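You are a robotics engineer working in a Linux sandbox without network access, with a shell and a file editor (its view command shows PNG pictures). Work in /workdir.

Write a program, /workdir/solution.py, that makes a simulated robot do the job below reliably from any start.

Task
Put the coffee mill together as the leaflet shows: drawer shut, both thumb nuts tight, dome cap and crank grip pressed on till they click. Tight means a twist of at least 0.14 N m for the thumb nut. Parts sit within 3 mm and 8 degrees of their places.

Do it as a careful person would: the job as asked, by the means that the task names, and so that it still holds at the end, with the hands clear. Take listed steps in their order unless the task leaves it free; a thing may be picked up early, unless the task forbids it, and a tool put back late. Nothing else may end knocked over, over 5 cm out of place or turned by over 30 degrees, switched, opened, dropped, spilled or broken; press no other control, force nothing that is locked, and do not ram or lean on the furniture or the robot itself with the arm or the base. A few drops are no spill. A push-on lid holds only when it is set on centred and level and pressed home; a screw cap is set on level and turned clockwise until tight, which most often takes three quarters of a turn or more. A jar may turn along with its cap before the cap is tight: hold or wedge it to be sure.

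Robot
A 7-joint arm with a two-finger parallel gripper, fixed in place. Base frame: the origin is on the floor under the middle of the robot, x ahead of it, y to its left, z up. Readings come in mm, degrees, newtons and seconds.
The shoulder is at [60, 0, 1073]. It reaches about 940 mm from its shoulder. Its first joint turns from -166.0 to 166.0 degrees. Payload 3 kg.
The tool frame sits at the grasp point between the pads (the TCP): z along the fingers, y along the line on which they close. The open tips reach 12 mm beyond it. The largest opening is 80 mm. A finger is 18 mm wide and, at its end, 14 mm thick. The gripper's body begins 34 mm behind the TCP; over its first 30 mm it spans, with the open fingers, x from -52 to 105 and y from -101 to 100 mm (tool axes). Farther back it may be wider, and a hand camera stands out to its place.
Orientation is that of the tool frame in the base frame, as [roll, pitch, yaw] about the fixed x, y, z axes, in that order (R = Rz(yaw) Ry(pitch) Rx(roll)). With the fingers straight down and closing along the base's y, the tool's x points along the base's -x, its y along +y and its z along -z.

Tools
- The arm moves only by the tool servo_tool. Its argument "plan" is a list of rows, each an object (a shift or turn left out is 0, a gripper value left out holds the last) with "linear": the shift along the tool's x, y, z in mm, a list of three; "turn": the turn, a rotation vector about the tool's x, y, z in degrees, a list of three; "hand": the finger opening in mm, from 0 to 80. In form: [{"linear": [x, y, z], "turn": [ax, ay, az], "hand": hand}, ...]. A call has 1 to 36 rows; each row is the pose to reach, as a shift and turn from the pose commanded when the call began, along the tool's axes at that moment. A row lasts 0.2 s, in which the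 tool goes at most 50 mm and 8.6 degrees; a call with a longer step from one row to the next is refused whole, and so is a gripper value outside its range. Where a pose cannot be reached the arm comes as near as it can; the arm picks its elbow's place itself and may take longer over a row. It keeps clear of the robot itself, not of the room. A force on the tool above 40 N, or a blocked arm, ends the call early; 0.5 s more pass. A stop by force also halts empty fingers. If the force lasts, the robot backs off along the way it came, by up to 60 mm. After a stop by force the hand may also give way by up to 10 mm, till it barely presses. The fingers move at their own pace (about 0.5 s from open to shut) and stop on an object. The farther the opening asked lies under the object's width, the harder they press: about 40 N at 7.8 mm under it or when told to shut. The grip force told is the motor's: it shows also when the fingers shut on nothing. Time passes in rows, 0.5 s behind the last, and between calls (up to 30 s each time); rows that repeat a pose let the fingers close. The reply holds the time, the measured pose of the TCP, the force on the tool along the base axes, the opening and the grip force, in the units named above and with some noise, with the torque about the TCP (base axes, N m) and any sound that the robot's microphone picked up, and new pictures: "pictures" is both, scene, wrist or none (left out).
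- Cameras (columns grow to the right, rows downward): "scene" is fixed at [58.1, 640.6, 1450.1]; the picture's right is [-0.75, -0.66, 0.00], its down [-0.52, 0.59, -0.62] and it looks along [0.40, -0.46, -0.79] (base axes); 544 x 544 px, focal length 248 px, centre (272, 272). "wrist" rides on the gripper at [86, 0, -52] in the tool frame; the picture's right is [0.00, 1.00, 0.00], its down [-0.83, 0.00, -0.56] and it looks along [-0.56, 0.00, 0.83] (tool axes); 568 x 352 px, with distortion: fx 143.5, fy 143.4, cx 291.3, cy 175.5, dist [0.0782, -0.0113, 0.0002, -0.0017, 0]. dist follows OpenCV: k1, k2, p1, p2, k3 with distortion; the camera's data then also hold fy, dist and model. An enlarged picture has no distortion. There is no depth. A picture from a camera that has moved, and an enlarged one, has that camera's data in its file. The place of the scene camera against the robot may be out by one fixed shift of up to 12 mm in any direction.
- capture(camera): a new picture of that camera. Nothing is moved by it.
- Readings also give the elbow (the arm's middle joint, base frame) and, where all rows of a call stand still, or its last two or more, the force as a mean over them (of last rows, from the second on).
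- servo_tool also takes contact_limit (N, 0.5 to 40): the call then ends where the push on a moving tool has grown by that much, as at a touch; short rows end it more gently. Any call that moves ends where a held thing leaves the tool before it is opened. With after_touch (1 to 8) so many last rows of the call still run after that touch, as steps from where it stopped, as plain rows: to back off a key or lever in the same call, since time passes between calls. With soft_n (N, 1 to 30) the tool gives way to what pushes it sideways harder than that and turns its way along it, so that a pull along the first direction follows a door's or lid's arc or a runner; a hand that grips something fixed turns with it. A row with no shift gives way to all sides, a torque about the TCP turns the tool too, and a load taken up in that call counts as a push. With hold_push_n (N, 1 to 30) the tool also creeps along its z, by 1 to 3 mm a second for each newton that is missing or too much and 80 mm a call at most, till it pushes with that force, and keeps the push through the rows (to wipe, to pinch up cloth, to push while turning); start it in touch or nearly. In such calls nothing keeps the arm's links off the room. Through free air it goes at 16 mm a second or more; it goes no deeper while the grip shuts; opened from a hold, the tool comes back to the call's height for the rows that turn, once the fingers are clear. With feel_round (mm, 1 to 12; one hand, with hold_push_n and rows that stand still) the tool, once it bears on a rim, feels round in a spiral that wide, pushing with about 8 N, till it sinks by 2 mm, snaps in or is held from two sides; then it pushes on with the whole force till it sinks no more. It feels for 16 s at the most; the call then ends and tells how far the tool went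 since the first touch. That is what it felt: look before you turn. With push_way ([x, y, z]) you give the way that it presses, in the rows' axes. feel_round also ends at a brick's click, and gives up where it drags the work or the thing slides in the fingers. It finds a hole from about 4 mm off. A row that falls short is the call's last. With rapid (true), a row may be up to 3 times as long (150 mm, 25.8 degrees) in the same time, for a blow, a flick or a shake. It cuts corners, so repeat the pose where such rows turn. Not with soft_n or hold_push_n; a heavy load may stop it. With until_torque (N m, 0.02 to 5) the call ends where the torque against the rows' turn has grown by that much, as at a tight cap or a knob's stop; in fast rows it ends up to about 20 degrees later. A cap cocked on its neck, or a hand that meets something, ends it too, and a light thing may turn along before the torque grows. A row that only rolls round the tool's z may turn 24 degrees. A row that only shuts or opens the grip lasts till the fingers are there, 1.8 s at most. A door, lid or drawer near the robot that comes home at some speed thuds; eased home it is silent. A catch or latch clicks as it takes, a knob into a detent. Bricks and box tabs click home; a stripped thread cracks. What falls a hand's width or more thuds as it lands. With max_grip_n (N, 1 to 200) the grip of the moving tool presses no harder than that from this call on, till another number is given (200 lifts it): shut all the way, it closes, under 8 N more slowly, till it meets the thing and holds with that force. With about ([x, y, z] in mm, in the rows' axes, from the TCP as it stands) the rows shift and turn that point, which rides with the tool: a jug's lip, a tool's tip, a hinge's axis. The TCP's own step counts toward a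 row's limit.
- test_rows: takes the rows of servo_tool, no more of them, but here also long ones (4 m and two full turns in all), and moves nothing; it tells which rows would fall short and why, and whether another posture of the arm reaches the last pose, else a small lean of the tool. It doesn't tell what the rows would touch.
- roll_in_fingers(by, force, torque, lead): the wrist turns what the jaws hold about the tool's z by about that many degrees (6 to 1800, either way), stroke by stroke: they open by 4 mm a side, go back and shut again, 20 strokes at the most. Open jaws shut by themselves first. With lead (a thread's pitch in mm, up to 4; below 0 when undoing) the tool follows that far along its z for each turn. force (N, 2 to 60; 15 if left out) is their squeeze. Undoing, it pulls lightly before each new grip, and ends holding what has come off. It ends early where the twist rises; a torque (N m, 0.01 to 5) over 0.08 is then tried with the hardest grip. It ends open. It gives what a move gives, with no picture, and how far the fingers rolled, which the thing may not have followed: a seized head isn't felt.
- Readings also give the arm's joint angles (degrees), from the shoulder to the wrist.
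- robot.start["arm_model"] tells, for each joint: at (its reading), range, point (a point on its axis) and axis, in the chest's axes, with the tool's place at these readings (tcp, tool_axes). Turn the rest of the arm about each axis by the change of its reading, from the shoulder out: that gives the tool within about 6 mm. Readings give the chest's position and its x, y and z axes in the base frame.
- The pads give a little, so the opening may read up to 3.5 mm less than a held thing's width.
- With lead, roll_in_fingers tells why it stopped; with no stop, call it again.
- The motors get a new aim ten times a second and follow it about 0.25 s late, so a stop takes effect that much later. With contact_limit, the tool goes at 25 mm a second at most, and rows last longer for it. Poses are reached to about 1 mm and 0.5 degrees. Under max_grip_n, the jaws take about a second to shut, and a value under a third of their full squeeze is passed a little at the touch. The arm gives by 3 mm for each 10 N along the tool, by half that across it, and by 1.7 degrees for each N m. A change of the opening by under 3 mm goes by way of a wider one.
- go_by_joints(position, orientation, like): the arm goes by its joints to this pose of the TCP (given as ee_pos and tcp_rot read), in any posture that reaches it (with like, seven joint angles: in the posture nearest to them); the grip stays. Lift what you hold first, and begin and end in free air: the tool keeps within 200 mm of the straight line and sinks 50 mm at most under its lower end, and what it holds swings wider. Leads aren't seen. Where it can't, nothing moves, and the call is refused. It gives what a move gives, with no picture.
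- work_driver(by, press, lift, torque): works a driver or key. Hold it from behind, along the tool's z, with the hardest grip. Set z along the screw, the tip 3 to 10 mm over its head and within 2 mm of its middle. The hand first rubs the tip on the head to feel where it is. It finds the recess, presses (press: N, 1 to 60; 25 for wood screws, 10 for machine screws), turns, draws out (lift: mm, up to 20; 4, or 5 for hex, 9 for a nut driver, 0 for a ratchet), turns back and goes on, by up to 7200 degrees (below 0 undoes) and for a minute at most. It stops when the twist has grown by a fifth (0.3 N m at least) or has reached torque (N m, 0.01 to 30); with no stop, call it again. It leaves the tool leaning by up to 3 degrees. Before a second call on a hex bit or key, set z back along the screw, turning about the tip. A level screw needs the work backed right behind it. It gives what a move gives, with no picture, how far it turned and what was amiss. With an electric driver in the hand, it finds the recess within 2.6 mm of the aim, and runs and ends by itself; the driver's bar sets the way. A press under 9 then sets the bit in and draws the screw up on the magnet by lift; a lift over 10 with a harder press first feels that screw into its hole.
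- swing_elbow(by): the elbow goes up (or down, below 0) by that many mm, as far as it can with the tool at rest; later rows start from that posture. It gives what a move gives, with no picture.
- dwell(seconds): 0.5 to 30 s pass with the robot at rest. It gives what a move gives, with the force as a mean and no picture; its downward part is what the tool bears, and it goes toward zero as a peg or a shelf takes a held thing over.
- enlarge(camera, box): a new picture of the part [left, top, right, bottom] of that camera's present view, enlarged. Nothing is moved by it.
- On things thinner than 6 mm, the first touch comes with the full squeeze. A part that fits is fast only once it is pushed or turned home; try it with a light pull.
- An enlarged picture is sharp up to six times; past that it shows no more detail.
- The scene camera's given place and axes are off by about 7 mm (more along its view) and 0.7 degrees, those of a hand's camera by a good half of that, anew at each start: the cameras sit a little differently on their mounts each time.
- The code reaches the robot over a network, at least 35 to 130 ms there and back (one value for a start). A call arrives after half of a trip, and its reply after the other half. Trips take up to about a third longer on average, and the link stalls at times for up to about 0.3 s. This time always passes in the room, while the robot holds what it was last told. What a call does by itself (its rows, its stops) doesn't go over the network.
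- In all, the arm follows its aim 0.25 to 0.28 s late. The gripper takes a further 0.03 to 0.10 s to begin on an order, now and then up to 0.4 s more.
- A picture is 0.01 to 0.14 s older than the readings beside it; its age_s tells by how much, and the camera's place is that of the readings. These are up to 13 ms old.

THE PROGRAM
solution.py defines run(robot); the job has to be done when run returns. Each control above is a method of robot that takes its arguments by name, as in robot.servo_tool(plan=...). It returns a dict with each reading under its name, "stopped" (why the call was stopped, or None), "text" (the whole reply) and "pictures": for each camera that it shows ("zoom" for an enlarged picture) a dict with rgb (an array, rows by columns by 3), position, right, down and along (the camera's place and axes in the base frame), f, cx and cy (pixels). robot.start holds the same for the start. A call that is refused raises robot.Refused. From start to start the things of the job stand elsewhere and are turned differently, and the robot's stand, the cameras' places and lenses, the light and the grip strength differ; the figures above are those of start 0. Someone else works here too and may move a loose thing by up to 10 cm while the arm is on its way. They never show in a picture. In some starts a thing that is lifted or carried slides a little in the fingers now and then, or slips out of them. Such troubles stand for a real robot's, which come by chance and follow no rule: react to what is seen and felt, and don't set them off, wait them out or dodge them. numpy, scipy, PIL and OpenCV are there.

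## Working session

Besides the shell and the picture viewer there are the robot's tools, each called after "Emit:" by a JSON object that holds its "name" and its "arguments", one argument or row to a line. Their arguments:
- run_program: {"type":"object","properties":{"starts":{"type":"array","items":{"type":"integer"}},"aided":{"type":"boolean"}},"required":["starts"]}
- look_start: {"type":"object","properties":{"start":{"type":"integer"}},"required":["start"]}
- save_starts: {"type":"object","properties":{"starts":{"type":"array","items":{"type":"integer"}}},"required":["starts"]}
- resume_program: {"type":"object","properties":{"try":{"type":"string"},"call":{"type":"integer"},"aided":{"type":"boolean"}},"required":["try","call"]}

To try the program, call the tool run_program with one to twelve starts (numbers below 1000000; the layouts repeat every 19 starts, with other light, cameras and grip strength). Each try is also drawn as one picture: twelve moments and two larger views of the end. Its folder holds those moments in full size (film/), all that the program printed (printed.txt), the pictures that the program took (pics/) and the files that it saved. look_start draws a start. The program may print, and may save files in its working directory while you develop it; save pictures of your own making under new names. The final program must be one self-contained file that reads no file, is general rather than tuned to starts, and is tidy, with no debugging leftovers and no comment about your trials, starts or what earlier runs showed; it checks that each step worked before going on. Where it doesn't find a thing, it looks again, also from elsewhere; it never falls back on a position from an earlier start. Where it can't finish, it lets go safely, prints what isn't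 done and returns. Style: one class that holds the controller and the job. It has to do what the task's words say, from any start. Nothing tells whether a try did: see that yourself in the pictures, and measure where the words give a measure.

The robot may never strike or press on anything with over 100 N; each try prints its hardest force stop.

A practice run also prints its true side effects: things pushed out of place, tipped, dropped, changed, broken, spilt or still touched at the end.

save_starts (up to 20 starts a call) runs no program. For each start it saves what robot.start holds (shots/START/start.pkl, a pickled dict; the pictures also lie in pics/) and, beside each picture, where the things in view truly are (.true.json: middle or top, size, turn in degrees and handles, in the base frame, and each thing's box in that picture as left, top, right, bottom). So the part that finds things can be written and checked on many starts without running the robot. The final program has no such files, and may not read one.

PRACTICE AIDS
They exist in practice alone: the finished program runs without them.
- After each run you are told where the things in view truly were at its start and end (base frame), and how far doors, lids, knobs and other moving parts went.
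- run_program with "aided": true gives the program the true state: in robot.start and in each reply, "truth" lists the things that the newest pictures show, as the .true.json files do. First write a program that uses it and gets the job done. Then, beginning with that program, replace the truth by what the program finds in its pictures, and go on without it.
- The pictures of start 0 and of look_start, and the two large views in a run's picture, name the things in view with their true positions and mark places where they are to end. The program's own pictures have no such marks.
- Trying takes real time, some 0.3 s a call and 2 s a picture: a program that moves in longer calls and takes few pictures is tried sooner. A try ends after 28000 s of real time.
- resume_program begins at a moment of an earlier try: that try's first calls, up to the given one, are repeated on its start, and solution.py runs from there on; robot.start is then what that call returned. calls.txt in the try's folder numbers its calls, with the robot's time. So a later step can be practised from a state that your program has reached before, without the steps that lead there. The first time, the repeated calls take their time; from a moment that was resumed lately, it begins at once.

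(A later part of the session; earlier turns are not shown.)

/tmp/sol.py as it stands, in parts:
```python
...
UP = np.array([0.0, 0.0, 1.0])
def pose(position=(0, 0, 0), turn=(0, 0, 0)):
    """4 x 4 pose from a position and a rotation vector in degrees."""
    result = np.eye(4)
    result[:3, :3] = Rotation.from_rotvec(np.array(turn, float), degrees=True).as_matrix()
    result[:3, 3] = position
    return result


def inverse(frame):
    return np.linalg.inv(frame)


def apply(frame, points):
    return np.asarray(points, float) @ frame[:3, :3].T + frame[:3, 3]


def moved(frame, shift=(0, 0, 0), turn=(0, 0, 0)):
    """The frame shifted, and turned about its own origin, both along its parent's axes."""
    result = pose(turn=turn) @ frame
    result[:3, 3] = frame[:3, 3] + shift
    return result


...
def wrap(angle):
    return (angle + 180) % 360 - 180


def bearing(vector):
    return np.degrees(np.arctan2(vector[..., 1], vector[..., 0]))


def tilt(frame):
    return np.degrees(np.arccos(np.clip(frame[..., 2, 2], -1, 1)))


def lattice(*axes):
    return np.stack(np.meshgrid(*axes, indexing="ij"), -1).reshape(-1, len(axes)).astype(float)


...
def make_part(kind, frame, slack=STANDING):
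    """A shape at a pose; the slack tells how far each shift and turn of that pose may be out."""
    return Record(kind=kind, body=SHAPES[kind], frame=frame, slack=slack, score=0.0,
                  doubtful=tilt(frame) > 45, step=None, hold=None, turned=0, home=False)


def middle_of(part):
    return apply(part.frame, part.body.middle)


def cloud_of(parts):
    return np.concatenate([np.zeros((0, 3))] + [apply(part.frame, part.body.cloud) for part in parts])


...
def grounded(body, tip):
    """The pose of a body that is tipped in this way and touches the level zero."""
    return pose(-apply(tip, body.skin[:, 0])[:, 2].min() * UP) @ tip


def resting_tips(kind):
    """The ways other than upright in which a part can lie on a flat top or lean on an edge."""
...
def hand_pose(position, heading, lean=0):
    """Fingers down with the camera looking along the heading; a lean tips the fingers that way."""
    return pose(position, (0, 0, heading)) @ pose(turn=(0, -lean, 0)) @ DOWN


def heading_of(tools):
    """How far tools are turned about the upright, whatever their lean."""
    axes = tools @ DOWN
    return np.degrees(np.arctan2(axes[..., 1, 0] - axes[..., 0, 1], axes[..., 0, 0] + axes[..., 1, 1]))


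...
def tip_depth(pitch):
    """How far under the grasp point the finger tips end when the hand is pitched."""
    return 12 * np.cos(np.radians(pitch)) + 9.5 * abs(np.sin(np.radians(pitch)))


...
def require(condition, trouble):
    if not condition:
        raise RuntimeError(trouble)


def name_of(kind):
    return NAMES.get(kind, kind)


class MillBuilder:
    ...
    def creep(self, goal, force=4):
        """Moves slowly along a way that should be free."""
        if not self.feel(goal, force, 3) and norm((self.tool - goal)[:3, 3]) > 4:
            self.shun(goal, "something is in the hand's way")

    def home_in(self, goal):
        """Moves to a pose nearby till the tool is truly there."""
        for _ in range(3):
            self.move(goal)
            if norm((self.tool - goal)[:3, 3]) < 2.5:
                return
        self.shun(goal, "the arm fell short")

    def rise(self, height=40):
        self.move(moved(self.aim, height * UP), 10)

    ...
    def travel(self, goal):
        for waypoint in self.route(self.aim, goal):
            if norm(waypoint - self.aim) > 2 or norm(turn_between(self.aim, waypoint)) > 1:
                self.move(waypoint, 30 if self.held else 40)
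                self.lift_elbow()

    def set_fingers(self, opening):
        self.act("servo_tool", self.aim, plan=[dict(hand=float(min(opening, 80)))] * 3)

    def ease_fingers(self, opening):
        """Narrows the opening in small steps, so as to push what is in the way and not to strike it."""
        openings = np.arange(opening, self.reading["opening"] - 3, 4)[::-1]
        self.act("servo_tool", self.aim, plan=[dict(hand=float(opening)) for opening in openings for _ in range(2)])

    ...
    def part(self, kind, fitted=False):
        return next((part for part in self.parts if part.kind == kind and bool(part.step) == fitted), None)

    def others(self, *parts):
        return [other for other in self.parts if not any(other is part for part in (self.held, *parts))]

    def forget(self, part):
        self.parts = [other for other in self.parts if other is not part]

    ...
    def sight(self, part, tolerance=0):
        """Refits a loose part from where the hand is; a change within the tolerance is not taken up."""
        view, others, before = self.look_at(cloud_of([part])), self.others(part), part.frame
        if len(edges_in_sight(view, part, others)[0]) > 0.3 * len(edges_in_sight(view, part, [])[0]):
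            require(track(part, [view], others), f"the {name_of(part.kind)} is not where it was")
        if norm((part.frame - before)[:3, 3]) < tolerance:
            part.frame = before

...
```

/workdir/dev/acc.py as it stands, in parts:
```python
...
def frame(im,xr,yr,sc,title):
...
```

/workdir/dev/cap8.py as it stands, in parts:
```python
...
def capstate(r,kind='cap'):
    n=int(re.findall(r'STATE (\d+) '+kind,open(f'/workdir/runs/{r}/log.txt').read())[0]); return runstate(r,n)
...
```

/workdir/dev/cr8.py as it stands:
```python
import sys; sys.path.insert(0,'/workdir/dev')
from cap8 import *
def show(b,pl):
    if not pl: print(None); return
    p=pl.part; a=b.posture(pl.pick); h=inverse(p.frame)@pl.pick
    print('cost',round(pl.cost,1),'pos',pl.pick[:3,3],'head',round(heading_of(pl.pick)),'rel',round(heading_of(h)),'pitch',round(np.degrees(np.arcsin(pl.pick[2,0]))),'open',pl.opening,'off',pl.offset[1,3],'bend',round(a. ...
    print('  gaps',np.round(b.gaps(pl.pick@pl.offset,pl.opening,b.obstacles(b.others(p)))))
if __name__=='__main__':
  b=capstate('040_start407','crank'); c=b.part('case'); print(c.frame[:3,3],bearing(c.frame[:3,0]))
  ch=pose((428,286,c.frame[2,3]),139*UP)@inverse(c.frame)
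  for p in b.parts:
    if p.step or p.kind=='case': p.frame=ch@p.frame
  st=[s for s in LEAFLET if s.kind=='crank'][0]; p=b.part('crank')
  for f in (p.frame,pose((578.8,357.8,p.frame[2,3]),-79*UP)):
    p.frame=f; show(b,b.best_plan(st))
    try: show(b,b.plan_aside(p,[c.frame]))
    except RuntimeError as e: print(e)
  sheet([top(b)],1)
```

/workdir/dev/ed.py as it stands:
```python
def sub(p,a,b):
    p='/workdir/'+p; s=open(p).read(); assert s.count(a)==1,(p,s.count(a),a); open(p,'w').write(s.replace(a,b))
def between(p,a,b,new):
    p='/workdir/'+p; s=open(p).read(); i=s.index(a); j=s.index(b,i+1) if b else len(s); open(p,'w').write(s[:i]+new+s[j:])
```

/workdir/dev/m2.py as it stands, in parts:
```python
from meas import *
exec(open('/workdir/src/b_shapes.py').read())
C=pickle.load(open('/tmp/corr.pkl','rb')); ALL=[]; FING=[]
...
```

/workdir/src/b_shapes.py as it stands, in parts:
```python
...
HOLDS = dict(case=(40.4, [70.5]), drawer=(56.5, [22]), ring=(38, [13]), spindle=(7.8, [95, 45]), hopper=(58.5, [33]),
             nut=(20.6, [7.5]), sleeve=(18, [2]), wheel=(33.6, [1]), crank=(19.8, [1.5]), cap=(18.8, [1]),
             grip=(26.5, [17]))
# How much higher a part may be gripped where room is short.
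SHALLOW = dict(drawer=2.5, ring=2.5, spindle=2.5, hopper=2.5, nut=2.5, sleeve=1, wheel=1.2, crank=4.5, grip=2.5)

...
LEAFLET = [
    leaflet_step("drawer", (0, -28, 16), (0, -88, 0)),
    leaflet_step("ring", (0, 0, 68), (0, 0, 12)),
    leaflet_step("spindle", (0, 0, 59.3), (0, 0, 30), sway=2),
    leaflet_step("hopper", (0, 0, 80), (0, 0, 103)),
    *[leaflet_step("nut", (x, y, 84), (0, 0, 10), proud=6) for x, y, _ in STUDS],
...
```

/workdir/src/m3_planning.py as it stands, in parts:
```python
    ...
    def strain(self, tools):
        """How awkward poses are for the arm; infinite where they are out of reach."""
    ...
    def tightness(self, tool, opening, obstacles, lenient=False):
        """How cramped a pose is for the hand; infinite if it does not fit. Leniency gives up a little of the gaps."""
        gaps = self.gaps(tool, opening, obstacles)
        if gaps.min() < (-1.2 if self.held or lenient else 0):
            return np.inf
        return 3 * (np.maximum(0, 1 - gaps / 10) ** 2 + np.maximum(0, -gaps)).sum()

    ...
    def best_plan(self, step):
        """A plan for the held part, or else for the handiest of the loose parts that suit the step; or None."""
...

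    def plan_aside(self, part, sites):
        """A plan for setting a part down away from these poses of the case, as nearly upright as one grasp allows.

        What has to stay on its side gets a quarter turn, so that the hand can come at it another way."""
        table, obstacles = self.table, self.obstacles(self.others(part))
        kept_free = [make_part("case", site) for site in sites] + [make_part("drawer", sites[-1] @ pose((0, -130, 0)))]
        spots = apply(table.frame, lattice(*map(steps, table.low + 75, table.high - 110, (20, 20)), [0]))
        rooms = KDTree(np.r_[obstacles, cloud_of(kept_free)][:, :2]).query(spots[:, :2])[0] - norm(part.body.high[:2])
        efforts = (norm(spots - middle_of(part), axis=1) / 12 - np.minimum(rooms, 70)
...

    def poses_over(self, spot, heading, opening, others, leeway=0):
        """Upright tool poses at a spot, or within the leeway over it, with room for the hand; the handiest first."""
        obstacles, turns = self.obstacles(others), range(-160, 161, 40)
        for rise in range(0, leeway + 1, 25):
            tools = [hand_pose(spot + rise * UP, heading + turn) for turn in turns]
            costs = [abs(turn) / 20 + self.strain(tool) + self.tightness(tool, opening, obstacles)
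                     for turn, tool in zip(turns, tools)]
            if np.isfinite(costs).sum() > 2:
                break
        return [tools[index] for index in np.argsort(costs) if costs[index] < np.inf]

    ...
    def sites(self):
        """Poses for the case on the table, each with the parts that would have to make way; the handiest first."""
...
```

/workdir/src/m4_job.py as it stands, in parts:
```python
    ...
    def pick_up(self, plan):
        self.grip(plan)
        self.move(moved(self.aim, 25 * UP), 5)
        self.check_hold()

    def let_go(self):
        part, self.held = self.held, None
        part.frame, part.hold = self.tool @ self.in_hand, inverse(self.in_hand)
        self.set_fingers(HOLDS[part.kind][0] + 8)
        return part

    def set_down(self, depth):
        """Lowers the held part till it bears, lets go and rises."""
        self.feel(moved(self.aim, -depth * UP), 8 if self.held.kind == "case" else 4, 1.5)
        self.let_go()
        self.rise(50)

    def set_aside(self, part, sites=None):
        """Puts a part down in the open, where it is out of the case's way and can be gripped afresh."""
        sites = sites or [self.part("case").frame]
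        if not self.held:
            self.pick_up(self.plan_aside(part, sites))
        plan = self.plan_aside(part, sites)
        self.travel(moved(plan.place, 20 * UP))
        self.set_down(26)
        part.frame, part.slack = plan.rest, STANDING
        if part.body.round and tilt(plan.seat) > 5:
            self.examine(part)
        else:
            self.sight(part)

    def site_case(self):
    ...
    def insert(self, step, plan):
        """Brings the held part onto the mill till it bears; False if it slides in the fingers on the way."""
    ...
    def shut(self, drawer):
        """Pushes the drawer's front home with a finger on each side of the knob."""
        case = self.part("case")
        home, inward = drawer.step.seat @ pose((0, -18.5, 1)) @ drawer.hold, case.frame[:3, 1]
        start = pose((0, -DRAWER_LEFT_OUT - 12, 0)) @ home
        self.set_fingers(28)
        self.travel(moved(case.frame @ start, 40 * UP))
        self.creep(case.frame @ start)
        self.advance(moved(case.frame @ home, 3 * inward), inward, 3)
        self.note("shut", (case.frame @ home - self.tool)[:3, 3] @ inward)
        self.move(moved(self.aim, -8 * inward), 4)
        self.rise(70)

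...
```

View /tmp/a.png

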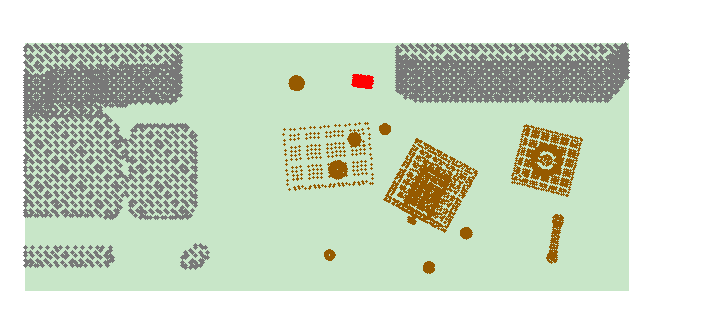

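```bash
cd /workdir && export OMP_NUM_THREADS=1 OPENBLAS_NUM_THREADS=1 && python3 - <<'E'
import sys; sys.path.insert(0,'dev')
from ed import *
sub('src/b_shapes.py','SHALLOW = dict(drawer=2.5, ring','SHALLOW = dict(ring')
sub('src/m4_job.py','''        case = self.part("case")
        home, inward = drawer.step.seat @ pose((0, -18.5, 1)) @ drawer.hold, case.frame[:3, 1]
''','''        case, lean = self.part("case"), np.degrees(np.arcsin(-drawer.hold[2, 0]))
        tips = (0, -49.5, HOLDS["drawer"][1][0] + 1 + tip_depth(lean))
        home = drawer.step.seat @ hand_pose(tips, 90 * np.sign(heading_of(drawer.hold)), lean)
        inward = case.frame[:3, 1]
''')
between('src/m3_planning.py','    def plan_aside(','    def poses_over(','''    def open_spots(self, part, sites):
        """A few free places on the table away from these poses of the case; a toppled part needs more room."""
        table, obstacles = self.table, self.obstacles(self.others(part))
        kept_free = [make_part("case", site) for site in sites] + [make_part("drawer", sites[-1] @ pose((0, -130, 0)))]
        spots = apply(table.frame, lattice(*map(steps, table.low + 75, table.high - 110, (20, 20)), [0]))
        rooms = KDTree(np.r_[obstacles, cloud_of(kept_free)][:, :2]).query(spots[:, :2])[0] - norm(part.body.high[:2])
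        efforts = (norm(spots - middle_of(part), axis=1) / 12 - np.minimum(rooms, 70)
                   + np.maximum(0, np.abs(norm((spots - self.shoulder)[:, :2], axis=1) - 570) - 150))
        if tilt(part.frame) > 30:
            off_tall = KDTree(obstacles[obstacles[:, 2] > table.frame[2, 3] + 50, :2]).query(spots[:, :2])[0]
            off_wall = table.high[1] - apply(inverse(table.frame), spots)[:, 1]
            efforts -= np.minimum(np.minimum(off_tall, off_wall), 190) / 2
        return spots[[index for index in np.argsort(efforts) if rooms[index] > 0][:12:3]]

    def plan_aside(self, part, sites):
        """A plan for setting a part down in the open, as nearly upright as one grasp allows; or None.

        What has to stay on its side gets a quarter turn, so that the hand can come at it another way."""
        obstacles, tips = self.obstacles(self.others(part)), [np.eye(4)]
        if tilt(part.frame) > 30:
            tips += sorted((tip for tip in resting_tips(part.kind) if 78 < tilt(tip) < 135), key=tilt)
        if part.kind == "spindle":
            tips.reverse()
        spins = np.arange(-135, 46 if part.kind == "drawer" else 225, 30)
        leans = (0, 12, -12, 24, -24) if part.body.round else [0]
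        for tip, lean, fine, spot in product(tips, leans, (False, True), self.open_spots(part, sites)):
            leaning = grounded(part.body, tip @ pose(turn=(0, lean, 0)))
            seats = [pose(spot, spin * UP) @ leaning for spin in spins + bearing(spot - self.shoulder)]
            if tilt(tip) and abs(tilt(tip) - tilt(part.frame)) < 30:
                seats = [seat for seat in seats if 50 < wrap(bearing(seat[:3, 2]) - bearing(part.frame[:3, 2])) < 130]
            plan = self.plan(part, seats, obstacles, 30 * UP, fine) if seats else None
            if plan:
                plan.rest = plan.seat @ inverse(leaning) @ grounded(part.body, tip)
                return plan
        return None

    def plan_pinch(self, part):
        """The handiest way to set the fingers round a part's middle, square to it or not; or None."""
        obstacles, foot = self.obstacles(self.parts, -5), np.r_[middle_of(part)[:2], cloud_of([part])[:, 2].min()]
        tips = foot + max(2, middle_of(part)[2] - foot[2] - 9) * UP
        picks = [hand_pose(tips + tip_depth(lean) * UP, heading, lean)
                 for heading, lean in product(range(0, 360, 10), range(-36, 37, 12))]
        plans = [Record(cost=self.strain(pick) + self.tightness(pick, opening, obstacles, True) + opening / 20,
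                        pick=pick, opening=opening, foot=foot) for pick, opening in product(picks, (32, 44, 56, 80))]
        return min((plan for plan in plans if plan.cost < np.inf), key=lambda plan: plan.cost, default=None)

''')
sub('src/m4_job.py','''        self.set_fingers(HOLDS[part.kind][0] + 8)
        return part
''','''        self.set_fingers(max(HOLDS[part.kind][0], self.reading["opening"]) + 8)
        return part
''')
sub('src/m4_job.py','''        if not self.held:
            self.pick_up(self.plan_aside(part, sites))
        plan = self.plan_aside(part, sites)
''','''        plan = self.plan_aside(part, sites)
        if not self.held:
            if not plan:
                self.fetch_out(part, sites)
                raise RuntimeError(f"the {name_of(part.kind)} had to be fetched out first")
            self.pick_up(plan)
            plan = self.plan_aside(part, sites)
        require(plan, f"there is no room to set the {name_of(part.kind)} down")
''')
sub('src/m4_job.py','''    def set_aside(self''','''    def fetch_out(self, part, sites):
        """Pinches a hemmed-in part by whichever sides the hand can reach and lays it in the open, to be found anew."""
        pinch = self.plan_pinch(part)
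        self.forget(part)
        require(pinch, f"the hand cannot get at the {name_of(part.kind)}")
        self.set_fingers(pinch.opening)
        self.travel(moved(pinch.pick, (2 * part.body.radius + 10) * UP))
        self.sight(part, np.inf)
        self.creep(pinch.pick)
        self.home_in(pinch.pick)
        self.ease_fingers(0)
        require(self.reading["opening"] > 3, f"the fingers missed the {name_of(part.kind)}")
        self.held, self.in_hand = part, inverse(self.tool) @ part.frame
        seats = [pose(spot, spin * UP) @ pose(-pinch.foot) @ part.frame
                 for spot, spin in product(self.open_spots(part, sites), range(0, 360, 30))]
        plan = seats and self.plan(part, seats, self.obstacles(self.others()), 30 * UP)
        if plan:
            self.rise(25)
            self.travel(moved(plan.place, 20 * UP))
        self.set_down(26 if plan else 0)

    def set_aside(self''')
E
python3 dev/build.py; python3 dev/tidy.py; cat dev/h_b.py; cat > /tmp/c.py <<'E'
import sys; sys.path.insert(0,'/workdir/dev')
from cr8 import *
for h,l in ((90,24),(-90,-12),(90,-30)):
    H=hand_pose((0,-31,22+tip_depth(l)),h,l); lean=np.degrees(np.arcsin(-H[2,0])); print(np.abs(hand_pose((0,-49.5,23+tip_depth(lean)),90*np.sign(heading_of(H)),lean)-pose((0,-18.5,1))@H).max())
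b=capstate('044_start586','stock'); p=b.part('ring'); t=time.time(); q=b.plan_pinch(p); print(time.time()-t); q.part=p; q.offset=np.eye(4); show(b,q)
b=capstate('044_start581','drawer'); c=b.part('case'); c.frame=pose((417,300,c.frame[2,3]),3*UP); show(b,b.best_plan(LEAFLET[0]))
E
python3 /tmp/c.py
```

```text
1985 lines
unused def __init__
unused globals {'_'}
undefined set()
unused attrs set()
classes ['MillBuilder']
def run(robot):
    b=MillBuilder(Proxy(robot)); b.locate_table()
    def sw():
        try: r=b.act('swing_elbow',by=300); note('elbow',r['elbow'],{k:v for k,v in r.items() if 'elbow' in k or 'swung' in k})
        except robot.Refused as e: note('refused',e)
    b.move(b.station(0,200,330,0,0)); sw(); sw()
    for a in [(0,120,330,190,0),(100,60,330,-100,0),(0,200,330,-100,0),(0,40,330,180,0),(-100,150,330,180,-30),(100,60,330,-100,0),(100,200,330,90,40)]:
        b.move(b.station(*a)); note('before',b.reading['elbow']); sw()
    b.unwind()
3.3306690738754696e-16
1.3877787807814457e-16
1.1102230246251565e-16
1.9868378639221191Traceback (most recent call last):
  File "/tmp/c.py", line 5, in <module>
    b=capstate('044_start586','stock'); p=b.part('ring'); t=time.time(); q=b.plan_pinch(p); print(time.time()-t); q.part=p; q.offset=np.eye(4); show(b,q)
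                                                                                                                  ^^^^^^
AttributeError: 'NoneType' object has no attribute 'part' and no __dict__ for setting new attributes
```

```bash
cd /workdir; cat /tmp/c.py; grep -n "def plan_pinch" -A45 src/m3_planning.py; grep -n "def fetch_out" -A30 src/m4_job.py
```

```text
import sys; sys.path.insert(0,'/workdir/dev')
from cr8 import *
for h,l in ((90,24),(-90,-12),(90,-30)):
    H=hand_pose((0,-31,22+tip_depth(l)),h,l); lean=np.degrees(np.arcsin(-H[2,0])); print(np.abs(hand_pose((0,-49.5,23+tip_depth(lean)),90*np.sign(heading_of(H)),lean)-pose((0,-18.5,1))@H).max())
b=capstate('044_start586','stock'); p=b.part('ring'); t=time.time(); q=b.plan_pinch(p); print(time.time()-t); q.part=p; q.offset=np.eye(4); show(b,q)
b=capstate('044_start581','drawer'); c=b.part('case'); c.frame=pose((417,300,c.frame[2,3]),3*UP); show(b,b.best_plan(LEAFLET[0]))
202:    def plan_pinch(self, part):
203-        """The handiest way to set the fingers round a part's middle, square to it or not; or None."""
204-        obstacles, foot = self.obstacles(self.parts, -5), np.r_[middle_of(part)[:2], cloud_of([part])[:, 2].min()]
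205-        tips = foot + max(2, middle_of(part)[2] - foot[2] - 9) * UP
206-        picks = [hand_pose(tips + tip_depth(lean) * UP, heading, lean)
207-                 for heading, lean in product(range(0, 360, 10), range(-36, 37, 12))]
208-        plans = [Record(cost=self.strain(pick) + self.tightness(pick, opening, obstacles, True) + opening / 20,
209-                        pick=pick, opening=opening, foot=foot) for pick, opening in product(picks, (32, 44, 56, 80))]
210-        return min((plan for plan in plans if plan.cost < np.inf), key=lambda plan: plan.cost, default=None)
211-
212-    def poses_over(self, spot, heading, opening, others, leeway=0):
213-        """Upright tool poses at a spot, or within the leeway over it, with room for the hand; the handiest first."""
214-        obstacles, turns = self.obstacles(others), range(-160, 161, 40)
215-        for rise in range(0, leeway + 1, 25):
216-            tools = [hand_pose(spot + rise * UP, heading + turn) for turn in turns]
217-            costs = [abs(turn) / 20 + self.strain(tool) + self.tightness(tool, opening, obstacles)
218-                     for turn, tool in zip(turns, tools)]
219-            if np.isfinite(costs).sum() > 2:
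220-                break
221-        return [tools[index] for index in np.argsort(costs) if costs[index] < np.inf]
222-
223-    def nut_stroke(self, step, case, obstacles):
224-        """The widest span of headings, from high to low, through which the hand can turn a seated nut."""
225-        spot = apply(case @ step.seat, (HOLDS["nut"][1][0] + tip_depth(0)) * UP)
226-        headings = bearing(case[:3, 3] - spot) + np.arange(45, -46, -5)
227-        tools = [hand_pose(spot, heading) for heading in headings]
228-        return headings[largest_patch(np.array([self.strain(tool) + self.tightness(tool, 30, obstacles) < np.inf
229-                                                for tool in tools]))]
230-
231-    def site_cost(self, site, loose, limit):
232-        """How hard it would be to fit these parts with the case at this pose; infinite over the limit."""
233-        mill, total = [make_part("case", site)], 0
234-        for step in LEAFLET:
235-            part = next((part for part in loose if part.kind == step.kind), None)
236-            loose = [other for other in loose if other is not part]
237-            if part and tilt(part.frame) < 45:
238-                plan = self.plan_step(step, part, site, mill + loose)
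239-                hemmed_in = 60 + max(0, 220 - norm((part.frame - site)[:2, 3]))
240-                total += plan.cost if plan else np.inf if step.kind == "drawer" else hemmed_in
241-            if step.kind == "nut":
242-                total += 300 / (1 + len(self.nut_stroke(step, site, self.obstacles(mill + loose, 15))))
243-            if total >= limit:
244-                return np.inf
245-            mill.append(make_part(step.kind, site @ step.seat))
246-        return total
247-
49:    def fetch_out(self, part, sites):
50-        """Pinches a hemmed-in part by whichever sides the hand can reach and lays it in the open, to be found anew."""
51-        pinch = self.plan_pinch(part)
52-        self.forget(part)
53-        require(pinch, f"the hand cannot get at the {name_of(part.kind)}")
54-        self.set_fingers(pinch.opening)
55-        self.travel(moved(pinch.pick, (2 * part.body.radius + 10) * UP))
56-        self.sight(part, np.inf)
57-        self.creep(pinch.pick)
58-        self.home_in(pinch.pick)
59-        self.ease_fingers(0)
60-        require(self.reading["opening"] > 3, f"the fingers missed the {name_of(part.kind)}")
61-        self.held, self.in_hand = part, inverse(self.tool) @ part.frame
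62-        seats = [pose(spot, spin * UP) @ pose(-pinch.foot) @ part.frame
63-                 for spot, spin in product(self.open_spots(part, sites), range(0, 360, 30))]
64-        plan = seats and self.plan(part, seats, self.obstacles(self.others()), 30 * UP)
65-        if plan:
66-            self.rise(25)
67-            self.travel(moved(plan.place, 20 * UP))
68-        self.set_down(26 if plan else 0)
69-
70-    def set_aside(self, part, sites=None):
71-        """Puts a part down in the open, where it is out of the case's way and can be gripped afresh."""
72-        sites = sites or [self.part("case").frame]
73-        plan = self.plan_aside(part, sites)
74-        if not self.held:
75-            if not plan:
76-                self.fetch_out(part, sites)
77-                raise RuntimeError(f"the {name_of(part.kind)} had to be fetched out first")
78-            self.pick_up(plan)
79-            plan = self.plan_aside(part, sites)
```

```bash
cd /workdir; cat src/m3_planning.py
```

```text
    # ------------------------------------------------------------ planning

    def posture(self, tools):
        """The arm with its elbow up: its wrist's place, stretch, axis, bend and twist, and its forearm's way.

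        A wrist that is nearly folded stays close to the upright plane through the shoulder."""
        along = tools[..., :3, 2]
        flange = tools[..., :3, 3] - HAND_LENGTH * along - self.shoulder
        ahead = unit(np.cross(along, np.cross(UP, flange)))
        outward, bends = ahead, []
        for _ in range(2):
            wrist, axis = flange - WRIST_OFFSET * outward, np.cross(outward, along)
            stretch = norm(wrist, axis=-1, keepdims=True)
            dip = np.arccos(np.clip((stretch ** 2 + FOREARM ** 2 - UPPER_ARM ** 2) / (2 * stretch * FOREARM), -1, 1))
            forearm = (wrist / stretch * np.cos(dip + FOREARM_SET)
                       - unit(np.cross(wrist, np.cross(UP, wrist))) * np.sin(dip + FOREARM_SET))
            bends.append(np.degrees(np.arctan2((forearm * outward).sum(-1), (forearm * along).sum(-1))))
            fold = np.radians(np.maximum(0, 25 - bends[0]))[..., None]
            outward = unit(np.cross(along, np.cross(forearm, along)) + fold * ahead)
        return Record(wrist=self.shoulder + wrist, stretch=stretch[..., 0], axis=axis, forearm=forearm, bend=bends[0],
                      twist=wrap(bearing(np.einsum("...i,...ij->...j", outward, tools[..., :3, :3])) + 135))

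    def forearm(self, tool):
        """Middles of balls round the forearm, which bulges to the left."""
        arm = self.posture(tool)
        return arm.wrist + np.array([(0, 0), (70, 0), (140, 20), (0, 78), (70, 60)]) @ [-arm.forearm, arm.axis]

    def strain(self, tools):
        """How awkward poses are for the arm; infinite where they are out of reach."""
        arm = self.posture(tools)
        twist = np.maximum(np.abs(self.wrist_twist(tools)), np.abs(arm.twist) + np.maximum(0, 30 - arm.bend))
        excess = [(twist - 115) / 20, (arm.stretch - 670) / 12, (350 - arm.stretch) / 20, (20 - arm.bend) / 4,
                  (-2 - arm.bend) * 3]
        cost = tilt(tools @ DOWN) / 12 + np.maximum(0, excess).sum(0)
        for failed in self.shunned:
            near = norm((tools - failed)[..., :2, 3], axis=-1) < 40
            cost = cost + 30 * (near & (norm((tools - failed)[..., :3, :3], axis=(-2, -1)) < 0.6))
        return np.where((twist < 153) & (arm.stretch > 250) & (arm.stretch < ARM_LENGTH), cost, np.inf)

    def gaps(self, tool, opening, obstacles):
        """The room to spare between each piece of the hand and forearm and the obstacles, table and wall."""
        middles, halves, margins = hand_boxes(opening)
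        corners = apply(inverse(self.table.frame) @ tool, middles[:, None] + CORNERS * halves[:, None])
        heights = corners[..., 2].min(1) - np.r_[0, 0, margins[2:]]
        floor = self.table.frame[2, 3] + min(heights[:2].min() - 0.3, heights[2:].min() - 10)
        obstacles = obstacles[np.searchsorted(obstacles[:, 2], floor):]
        local = apply(inverse(tool), obstacles)
        local = local[(np.abs(local[:, 0] - 23) < 100) & (np.abs(local[:, 1] + 11) < 135)]
        gaps = np.minimum(box_distances(local, middles, halves), self.table.high[1] - 10 - corners[..., 1].max(1))
        forearm = self.forearm(tool)
        high = obstacles[np.searchsorted(obstacles[:, 2], forearm[:, 2].min() - ARM_RADIUS - 10):]
        return np.r_[gaps[:2] - margins[:2], np.minimum(gaps - margins, heights)[2:],
                     box_distances(high, forearm, np.zeros(3)) - ARM_RADIUS]

    def tightness(self, tool, opening, obstacles, lenient=False):
        """How cramped a pose is for the hand; infinite if it does not fit. Leniency gives up a little of the gaps."""
        gaps = self.gaps(tool, opening, obstacles)
        if gaps.min() < (-1.2 if self.held or lenient else 0):
            return np.inf
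        return 3 * (np.maximum(0, 1 - gaps / 10) ** 2 + np.maximum(0, -gaps)).sum()

    def obstacles(self, parts, margin=0):
        """Points on these parts and on all else, which the margin takes to be farther off the wall; lowest first."""
        points = np.r_[self.clutter - margin * self.table.frame[:3, 1], cloud_of(parts)]
        return points[np.argsort(points[:, 2])]

    def route(self, start, goal):
        """Waypoints up, across and down to the goal, as low as leaves room for the hand and its load."""
        obstacles, table = self.obstacles(self.others()), self.table

        def drawn_in(tool, height, from_wall=0, radius=1000, upright=False):
            spot = apply(inverse(table.frame), tool[:3, 3])
            reach = apply(table.frame, (spot[0], min(spot[1], table.high[1] - from_wall), height)) - self.shoulder
            reach[:2] *= min(1, radius / norm(reach[:2]))
            tool = hand_pose(tool[:3, 3], heading_of(tool)) if upright else tool
            return moved(tool, self.shoulder + reach - tool[:3, 3])

        def is_free(tool, room, bend):
            sunk, arm = moved(tool, -8 * UP), self.posture(tool)
            return (arm.stretch < ARM_LENGTH and arm.bend > bend
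                    and self.gaps(sunk, self.reading["opening"], obstacles).min() > room
                    and (not self.held or gap_round(self.held.body, sunk @ self.in_hand, obstacles) > 5))

        lowest = max(start[2, 3], goal[2, 3]) - table.frame[2, 3]
        for room, rise, detour in product((5, -1), range(0, 260, 25), DETOURS):
            height = max(lowest, 0 if self.held or room < 0 else 170) + rise
            way = [drawn_in(start, height), drawn_in(start, height, *detour),
                   drawn_in(goal, height, *detour), drawn_in(goal, height)]
            bends = (-90, 8 if room > 0 and norm(start - goal) > 80 else -90, -90)
            if all(is_free(tool, room, bend) for *ends, bend in zip(way, way[1:], bends)
                   for tool in self.line(*ends, 12, 6)):
                return way + [goal]
        raise RuntimeError("no free way leads there")

    def seats(self, step, case):
        """The poses in which a part sits as the leaflet shows."""
        spacing = 15 if SHAPES[step.kind].round else 180 if step.kind == "hopper" else 360
        return [case @ step.seat @ pose(turn=(0, 0, spin)) for spin in range(0, 360, spacing)]

    def approach(self, part, pick, obstacles, with_part, fine):
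        """The least cramped way to set the open fingers round a part: its cost, the opening and a sideways offset.

        From an offset, which must not lie downhill, one finger sweeps the part in as the hand shuts. That swings a
        part that is not round, so it costs more there."""
        width = HOLDS[part.kind][0]
        ways = [(self.tightness(pick, width + spare, with_part, fine) + (14 - spare) / 7, width + spare, 0)
                for spare in (14, 7)]
        for offset in [side * (73 - width) / 2 for side in (-1, 1) if fine and side * pick[2, 1] > -0.04]:
            tool = pick @ pose((0, offset, 0))
            cramps = [self.tightness(tool, 80, with_part, True)]
            if cramps[0] < np.inf:
                cramps += [self.tightness(tool, opening, obstacles, True) for opening in np.arange(width, 70, 14)]
            ways.append((max(cramps) + (66 - width) / 7 + abs(offset) * (not part.body.round), 80, offset))
        return min(ways)

    def plan(self, part, seats, obstacles, entry=(0, 0, 0), fine=False):
        """The easiest grasp from which the part can go to one of the seats, or None; a held part keeps its grasp."""
        width, best = HOLDS[part.kind][0], Record(cost=np.inf)
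        picks, at_pick, at_place = grasps(part, fine), {}, {}
        strains = self.strain(picks)[:, None]
        if part is self.held:
            picks, at_pick, strains = (part.frame @ inverse(self.in_hand))[None], {0: (0, 0, 0)}, 0
        with_part = np.r_[obstacles, cloud_of([part])]
        with_part = with_part[np.argsort(with_part[:, 2])]
        places = np.array(seats) @ inverse(part.frame) @ picks[:, None]
        strains = (strains + np.maximum(self.strain(places), self.strain(pose(entry) @ places))
                   + np.abs(self.wrist_twist(places) - self.wrist_twist(picks)[:, None]) / 200)
        strains[places[..., 2, 2] > -0.55] = np.inf
        for index, turn in zip(*np.unravel_index(np.argsort(strains, None), strains.shape)):
            pick, place, cost = picks[index], places[index, turn], strains[index, turn]
            if cost + 2 >= best.cost:
                break
            if index not in at_pick:
                at_pick[index] = self.approach(part, pick, obstacles, with_part, fine)
            cramp, opening, offset = at_pick[index]
            if cost + cramp >= best.cost:
                continue
            key = tuple(np.rint(place * (50, 50, 50, 1)).flat)
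            if key not in at_place:
                at_place[key] = max(self.tightness(tool, width + 8, obstacles) for tool in (place, pose(entry) @ place))
            if cost + cramp + at_place[key] < best.cost:
                best = Record(cost=cost + cramp + at_place[key], part=part, pick=pick, place=place, opening=opening,
                              offset=pose((0, offset, 0)), seat=place @ inverse(pick) @ part.frame)
        return best if best.cost < np.inf else None

    def plan_step(self, step, part, case, others, fine=False):
        """Plans one step of the leaflet for a case at this pose, among these other parts."""
        obstacles, seats, entry = self.obstacles(others, -5 * fine), self.seats(step, case), case[:3, :3] @ step.entry
        if step.kind == "drawer":
            beside = self.obstacles([other for other in others if other.kind != "case"])
            if in_drawer_way(apply(inverse(case), beside)).any():
                return None
            seats, entry = [seats[0] @ pose((0, -DRAWER_LEFT_OUT, 1))], entry * 0.8
        return self.plan(part, seats, obstacles, entry, fine)

    def best_plan(self, step):
        """A plan for the held part, or else for the handiest of the loose parts that suit the step; or None."""
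        parts, plans = [self.held] if self.held else self.parts, []
        for fine in (False, True):
            plans += filter(None, [self.plan_step(step, part, self.part("case").frame, self.others(part), fine)
                                   for part in parts if part.kind == step.kind and not part.step])
            if any(plan.cost < 3 * AWKWARD for plan in plans):
                break
        return min(plans, key=lambda plan: plan.cost, default=None)

    def open_spots(self, part, sites):
        """A few free places on the table away from these poses of the case; a toppled part needs more room."""
        table, obstacles = self.table, self.obstacles(self.others(part))
        kept_free = [make_part("case", site) for site in sites] + [make_part("drawer", sites[-1] @ pose((0, -130, 0)))]
        spots = apply(table.frame, lattice(*map(steps, table.low + 75, table.high - 110, (20, 20)), [0]))
        rooms = KDTree(np.r_[obstacles, cloud_of(kept_free)][:, :2]).query(spots[:, :2])[0] - norm(part.body.high[:2])
        efforts = (norm(spots - middle_of(part), axis=1) / 12 - np.minimum(rooms, 70)
                   + np.maximum(0, np.abs(norm((spots - self.shoulder)[:, :2], axis=1) - 570) - 150))
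        if tilt(part.frame) > 30:
            off_tall = KDTree(obstacles[obstacles[:, 2] > table.frame[2, 3] + 50, :2]).query(spots[:, :2])[0]
            off_wall = table.high[1] - apply(inverse(table.frame), spots)[:, 1]
            efforts -= np.minimum(np.minimum(off_tall, off_wall), 190) / 2
        return spots[[index for index in np.argsort(efforts) if rooms[index] > 0][:12:3]]

    def plan_aside(self, part, sites):
        """A plan for setting a part down in the open, as nearly upright as one grasp allows; or None.

        What has to stay on its side gets a quarter turn, so that the hand can come at it another way."""
        obstacles, tips = self.obstacles(self.others(part)), [np.eye(4)]
        if tilt(part.frame) > 30:
            tips += sorted((tip for tip in resting_tips(part.kind) if 78 < tilt(tip) < 135), key=tilt)
        if part.kind == "spindle":
            tips.reverse()
        spins = np.arange(-135, 46 if part.kind == "drawer" else 225, 30)
        leans = (0, 12, -12, 24, -24) if part.body.round else [0]
        for tip, lean, fine, spot in product(tips, leans, (False, True), self.open_spots(part, sites)):
            leaning = grounded(part.body, tip @ pose(turn=(0, lean, 0)))
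            seats = [pose(spot, spin * UP) @ leaning for spin in spins + bearing(spot - self.shoulder)]
            if tilt(tip) and abs(tilt(tip) - tilt(part.frame)) < 30:
                seats = [seat for seat in seats if 50 < wrap(bearing(seat[:3, 2]) - bearing(part.frame[:3, 2])) < 130]
            plan = self.plan(part, seats, obstacles, 30 * UP, fine) if seats else None
            if plan:
                plan.rest = plan.seat @ inverse(leaning) @ grounded(part.body, tip)
                return plan
        return None

    def plan_pinch(self, part):
        """The handiest way to set the fingers round a part's middle, square to it or not; or None."""
        obstacles, foot = self.obstacles(self.parts, -5), np.r_[middle_of(part)[:2], cloud_of([part])[:, 2].min()]
        tips = foot + max(2, middle_of(part)[2] - foot[2] - 9) * UP
        picks = [hand_pose(tips + tip_depth(lean) * UP, heading, lean)
                 for heading, lean in product(range(0, 360, 10), range(-36, 37, 12))]
        plans = [Record(cost=self.strain(pick) + self.tightness(pick, opening, obstacles, True) + opening / 20,
                        pick=pick, opening=opening, foot=foot) for pick, opening in product(picks, (32, 44, 56, 80))]
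        return min((plan for plan in plans if plan.cost < np.inf), key=lambda plan: plan.cost, default=None)

    def poses_over(self, spot, heading, opening, others, leeway=0):
        """Upright tool poses at a spot, or within the leeway over it, with room for the hand; the handiest first."""
        obstacles, turns = self.obstacles(others), range(-160, 161, 40)
        for rise in range(0, leeway + 1, 25):
            tools = [hand_pose(spot + rise * UP, heading + turn) for turn in turns]
            costs = [abs(turn) / 20 + self.strain(tool) + self.tightness(tool, opening, obstacles)
                     for turn, tool in zip(turns, tools)]
            if np.isfinite(costs).sum() > 2:
                break
        return [tools[index] for index in np.argsort(costs) if costs[index] < np.inf]

    def nut_stroke(self, step, case, obstacles):
        """The widest span of headings, from high to low, through which the hand can turn a seated nut."""
        spot = apply(case @ step.seat, (HOLDS["nut"][1][0] + tip_depth(0)) * UP)
        headings = bearing(case[:3, 3] - spot) + np.arange(45, -46, -5)
        tools = [hand_pose(spot, heading) for heading in headings]
        return headings[largest_patch(np.array([self.strain(tool) + self.tightness(tool, 30, obstacles) < np.inf
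                                                for tool in tools]))]

    def site_cost(self, site, loose, limit):
        """How hard it would be to fit these parts with the case at this pose; infinite over the limit."""
        mill, total = [make_part("case", site)], 0
        for step in LEAFLET:
            part = next((part for part in loose if part.kind == step.kind), None)
            loose = [other for other in loose if other is not part]
            if part and tilt(part.frame) < 45:
                plan = self.plan_step(step, part, site, mill + loose)
                hemmed_in = 60 + max(0, 220 - norm((part.frame - site)[:2, 3]))
                total += plan.cost if plan else np.inf if step.kind == "drawer" else hemmed_in
            if step.kind == "nut":
                total += 300 / (1 + len(self.nut_stroke(step, site, self.obstacles(mill + loose, 15))))
            if total >= limit:
                return np.inf
            mill.append(make_part(step.kind, site @ step.seat))
        return total

    def sites(self):
        """Poses for the case on the table, each with the parts that would have to make way; the handiest first."""
        case, table, ranked = self.part("case"), self.table, []
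        loose = [part for part in self.others(case) if part.kind not in ("block", "spindle")
                 and self.plan(part, [part.frame], self.obstacles(self.others(part)))]
        fixed = self.obstacles(self.others(case, *loose))
        clouds = [thin(fixed[fixed[:, 2] < table.frame[2, 3] + 40], 12)] + [thin(cloud_of([part]), 6) for part in loose]
        points, owners = np.concatenate(clouds), np.repeat(range(-1, len(loose)), list(map(len, clouds)))
        stays = ~np.isin(owners, [index for index, part in enumerate(loose) if part.kind == "drawer"])
        shifts = lattice(*[range(-200, 201, 20)] * 2, [0])
        shifts = shifts[KDTree(fixed[:, :2]).query(case.frame[:2, 3] + shifts[:, :2])[0] > 72]
        for shift, turn in product(shifts, range(-170, 181, 10)):
            site = moved(case.frame, shift, turn * UP)
            on_table = apply(inverse(table.frame) @ site, np.r_[68 * CORNERS, [[0, -130, 0]]])[:, :2]
            if (on_table > table.low + 30).all() and (on_table < table.high - 25).all():
                local = apply(inverse(site), points)
                rooms = np.abs(local[:, :2]).max(1) - 68
                hit = np.unique(owners[(rooms < 5) | stays & in_drawer_way(local)])
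                effort = (norm(shift) / 60 + abs(turn) / 120 - rooms[~np.isin(owners, hit)].min(initial=60) / 15
                          + max(0, norm(site[:2, 3] - self.shoulder[:2]) - 660) / 20 + 3 * len(hit))
                if -1 not in hit:
                    ranked.append((effort, site, [loose[index] for index in hit]))
        return [entry[1:] for entry in sorted(ranked, key=lambda entry: entry[0])]

    def low_way(self, case, plan, obstacles):
        """The poses through which the case goes to its new site, as low over the table as is free."""
        turn = self.wound_heading(plan.place) - self.wound_heading(plan.pick)
        shift = (plan.seat - case.frame)[:3, 3]
        for lift in (6, 12, 21, 27, 45):
            way = [moved(case.frame, share * shift + lift * UP, share * turn * UP) for share in np.linspace(0, 1, 33)]
            high = obstacles[obstacles[:, 2] > case.frame[2, 3] + lift - 5] + 5 * UP
            room = min(6, gap_round(case.body, way[0], high) - 0.5)
            if all(gap_round(case.body, frame, high) > max(room, 0)
                   and self.gaps(frame @ inverse(case.frame) @ plan.pick, 40, obstacles).min() > 0 for frame in way):
                return way
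        return None

    def plan_site(self):
        """A plan for moving the case to where the job is easiest, or None if it is best left in place."""
        case, best, tried, rated = self.part("case"), None, [], 0
        limit = self.site_cost(case.frame, self.others(case), np.inf) - 15
        for site, in_the_way in self.sites():
            if any(norm((site - other)[:3, 3]) < 45 and site[:3, 0] @ other[:3, 0] > 0.9 for other in tried):
                continue
            tried.append(site)
            loose = self.others(case, *in_the_way)
            plan = self.plan(case, [site], self.obstacles(loose))
            way = plan and self.low_way(case, plan, self.obstacles(loose))
            if way:
                effort = (way[0] - site)[2, 3] / 3 + norm((way[0] - site)[:2, 3]) / 25 + 25 * len(in_the_way)
                cost, rated = effort + self.site_cost(site, loose, limit - effort), rated + 1
                if cost < limit:
                    best, limit, plan.way, plan.in_the_way = plan, cost, way, in_the_way
            if rated >= (12 if limit < 100 else 24 if limit < 200 else 60):
                break
        return best
```

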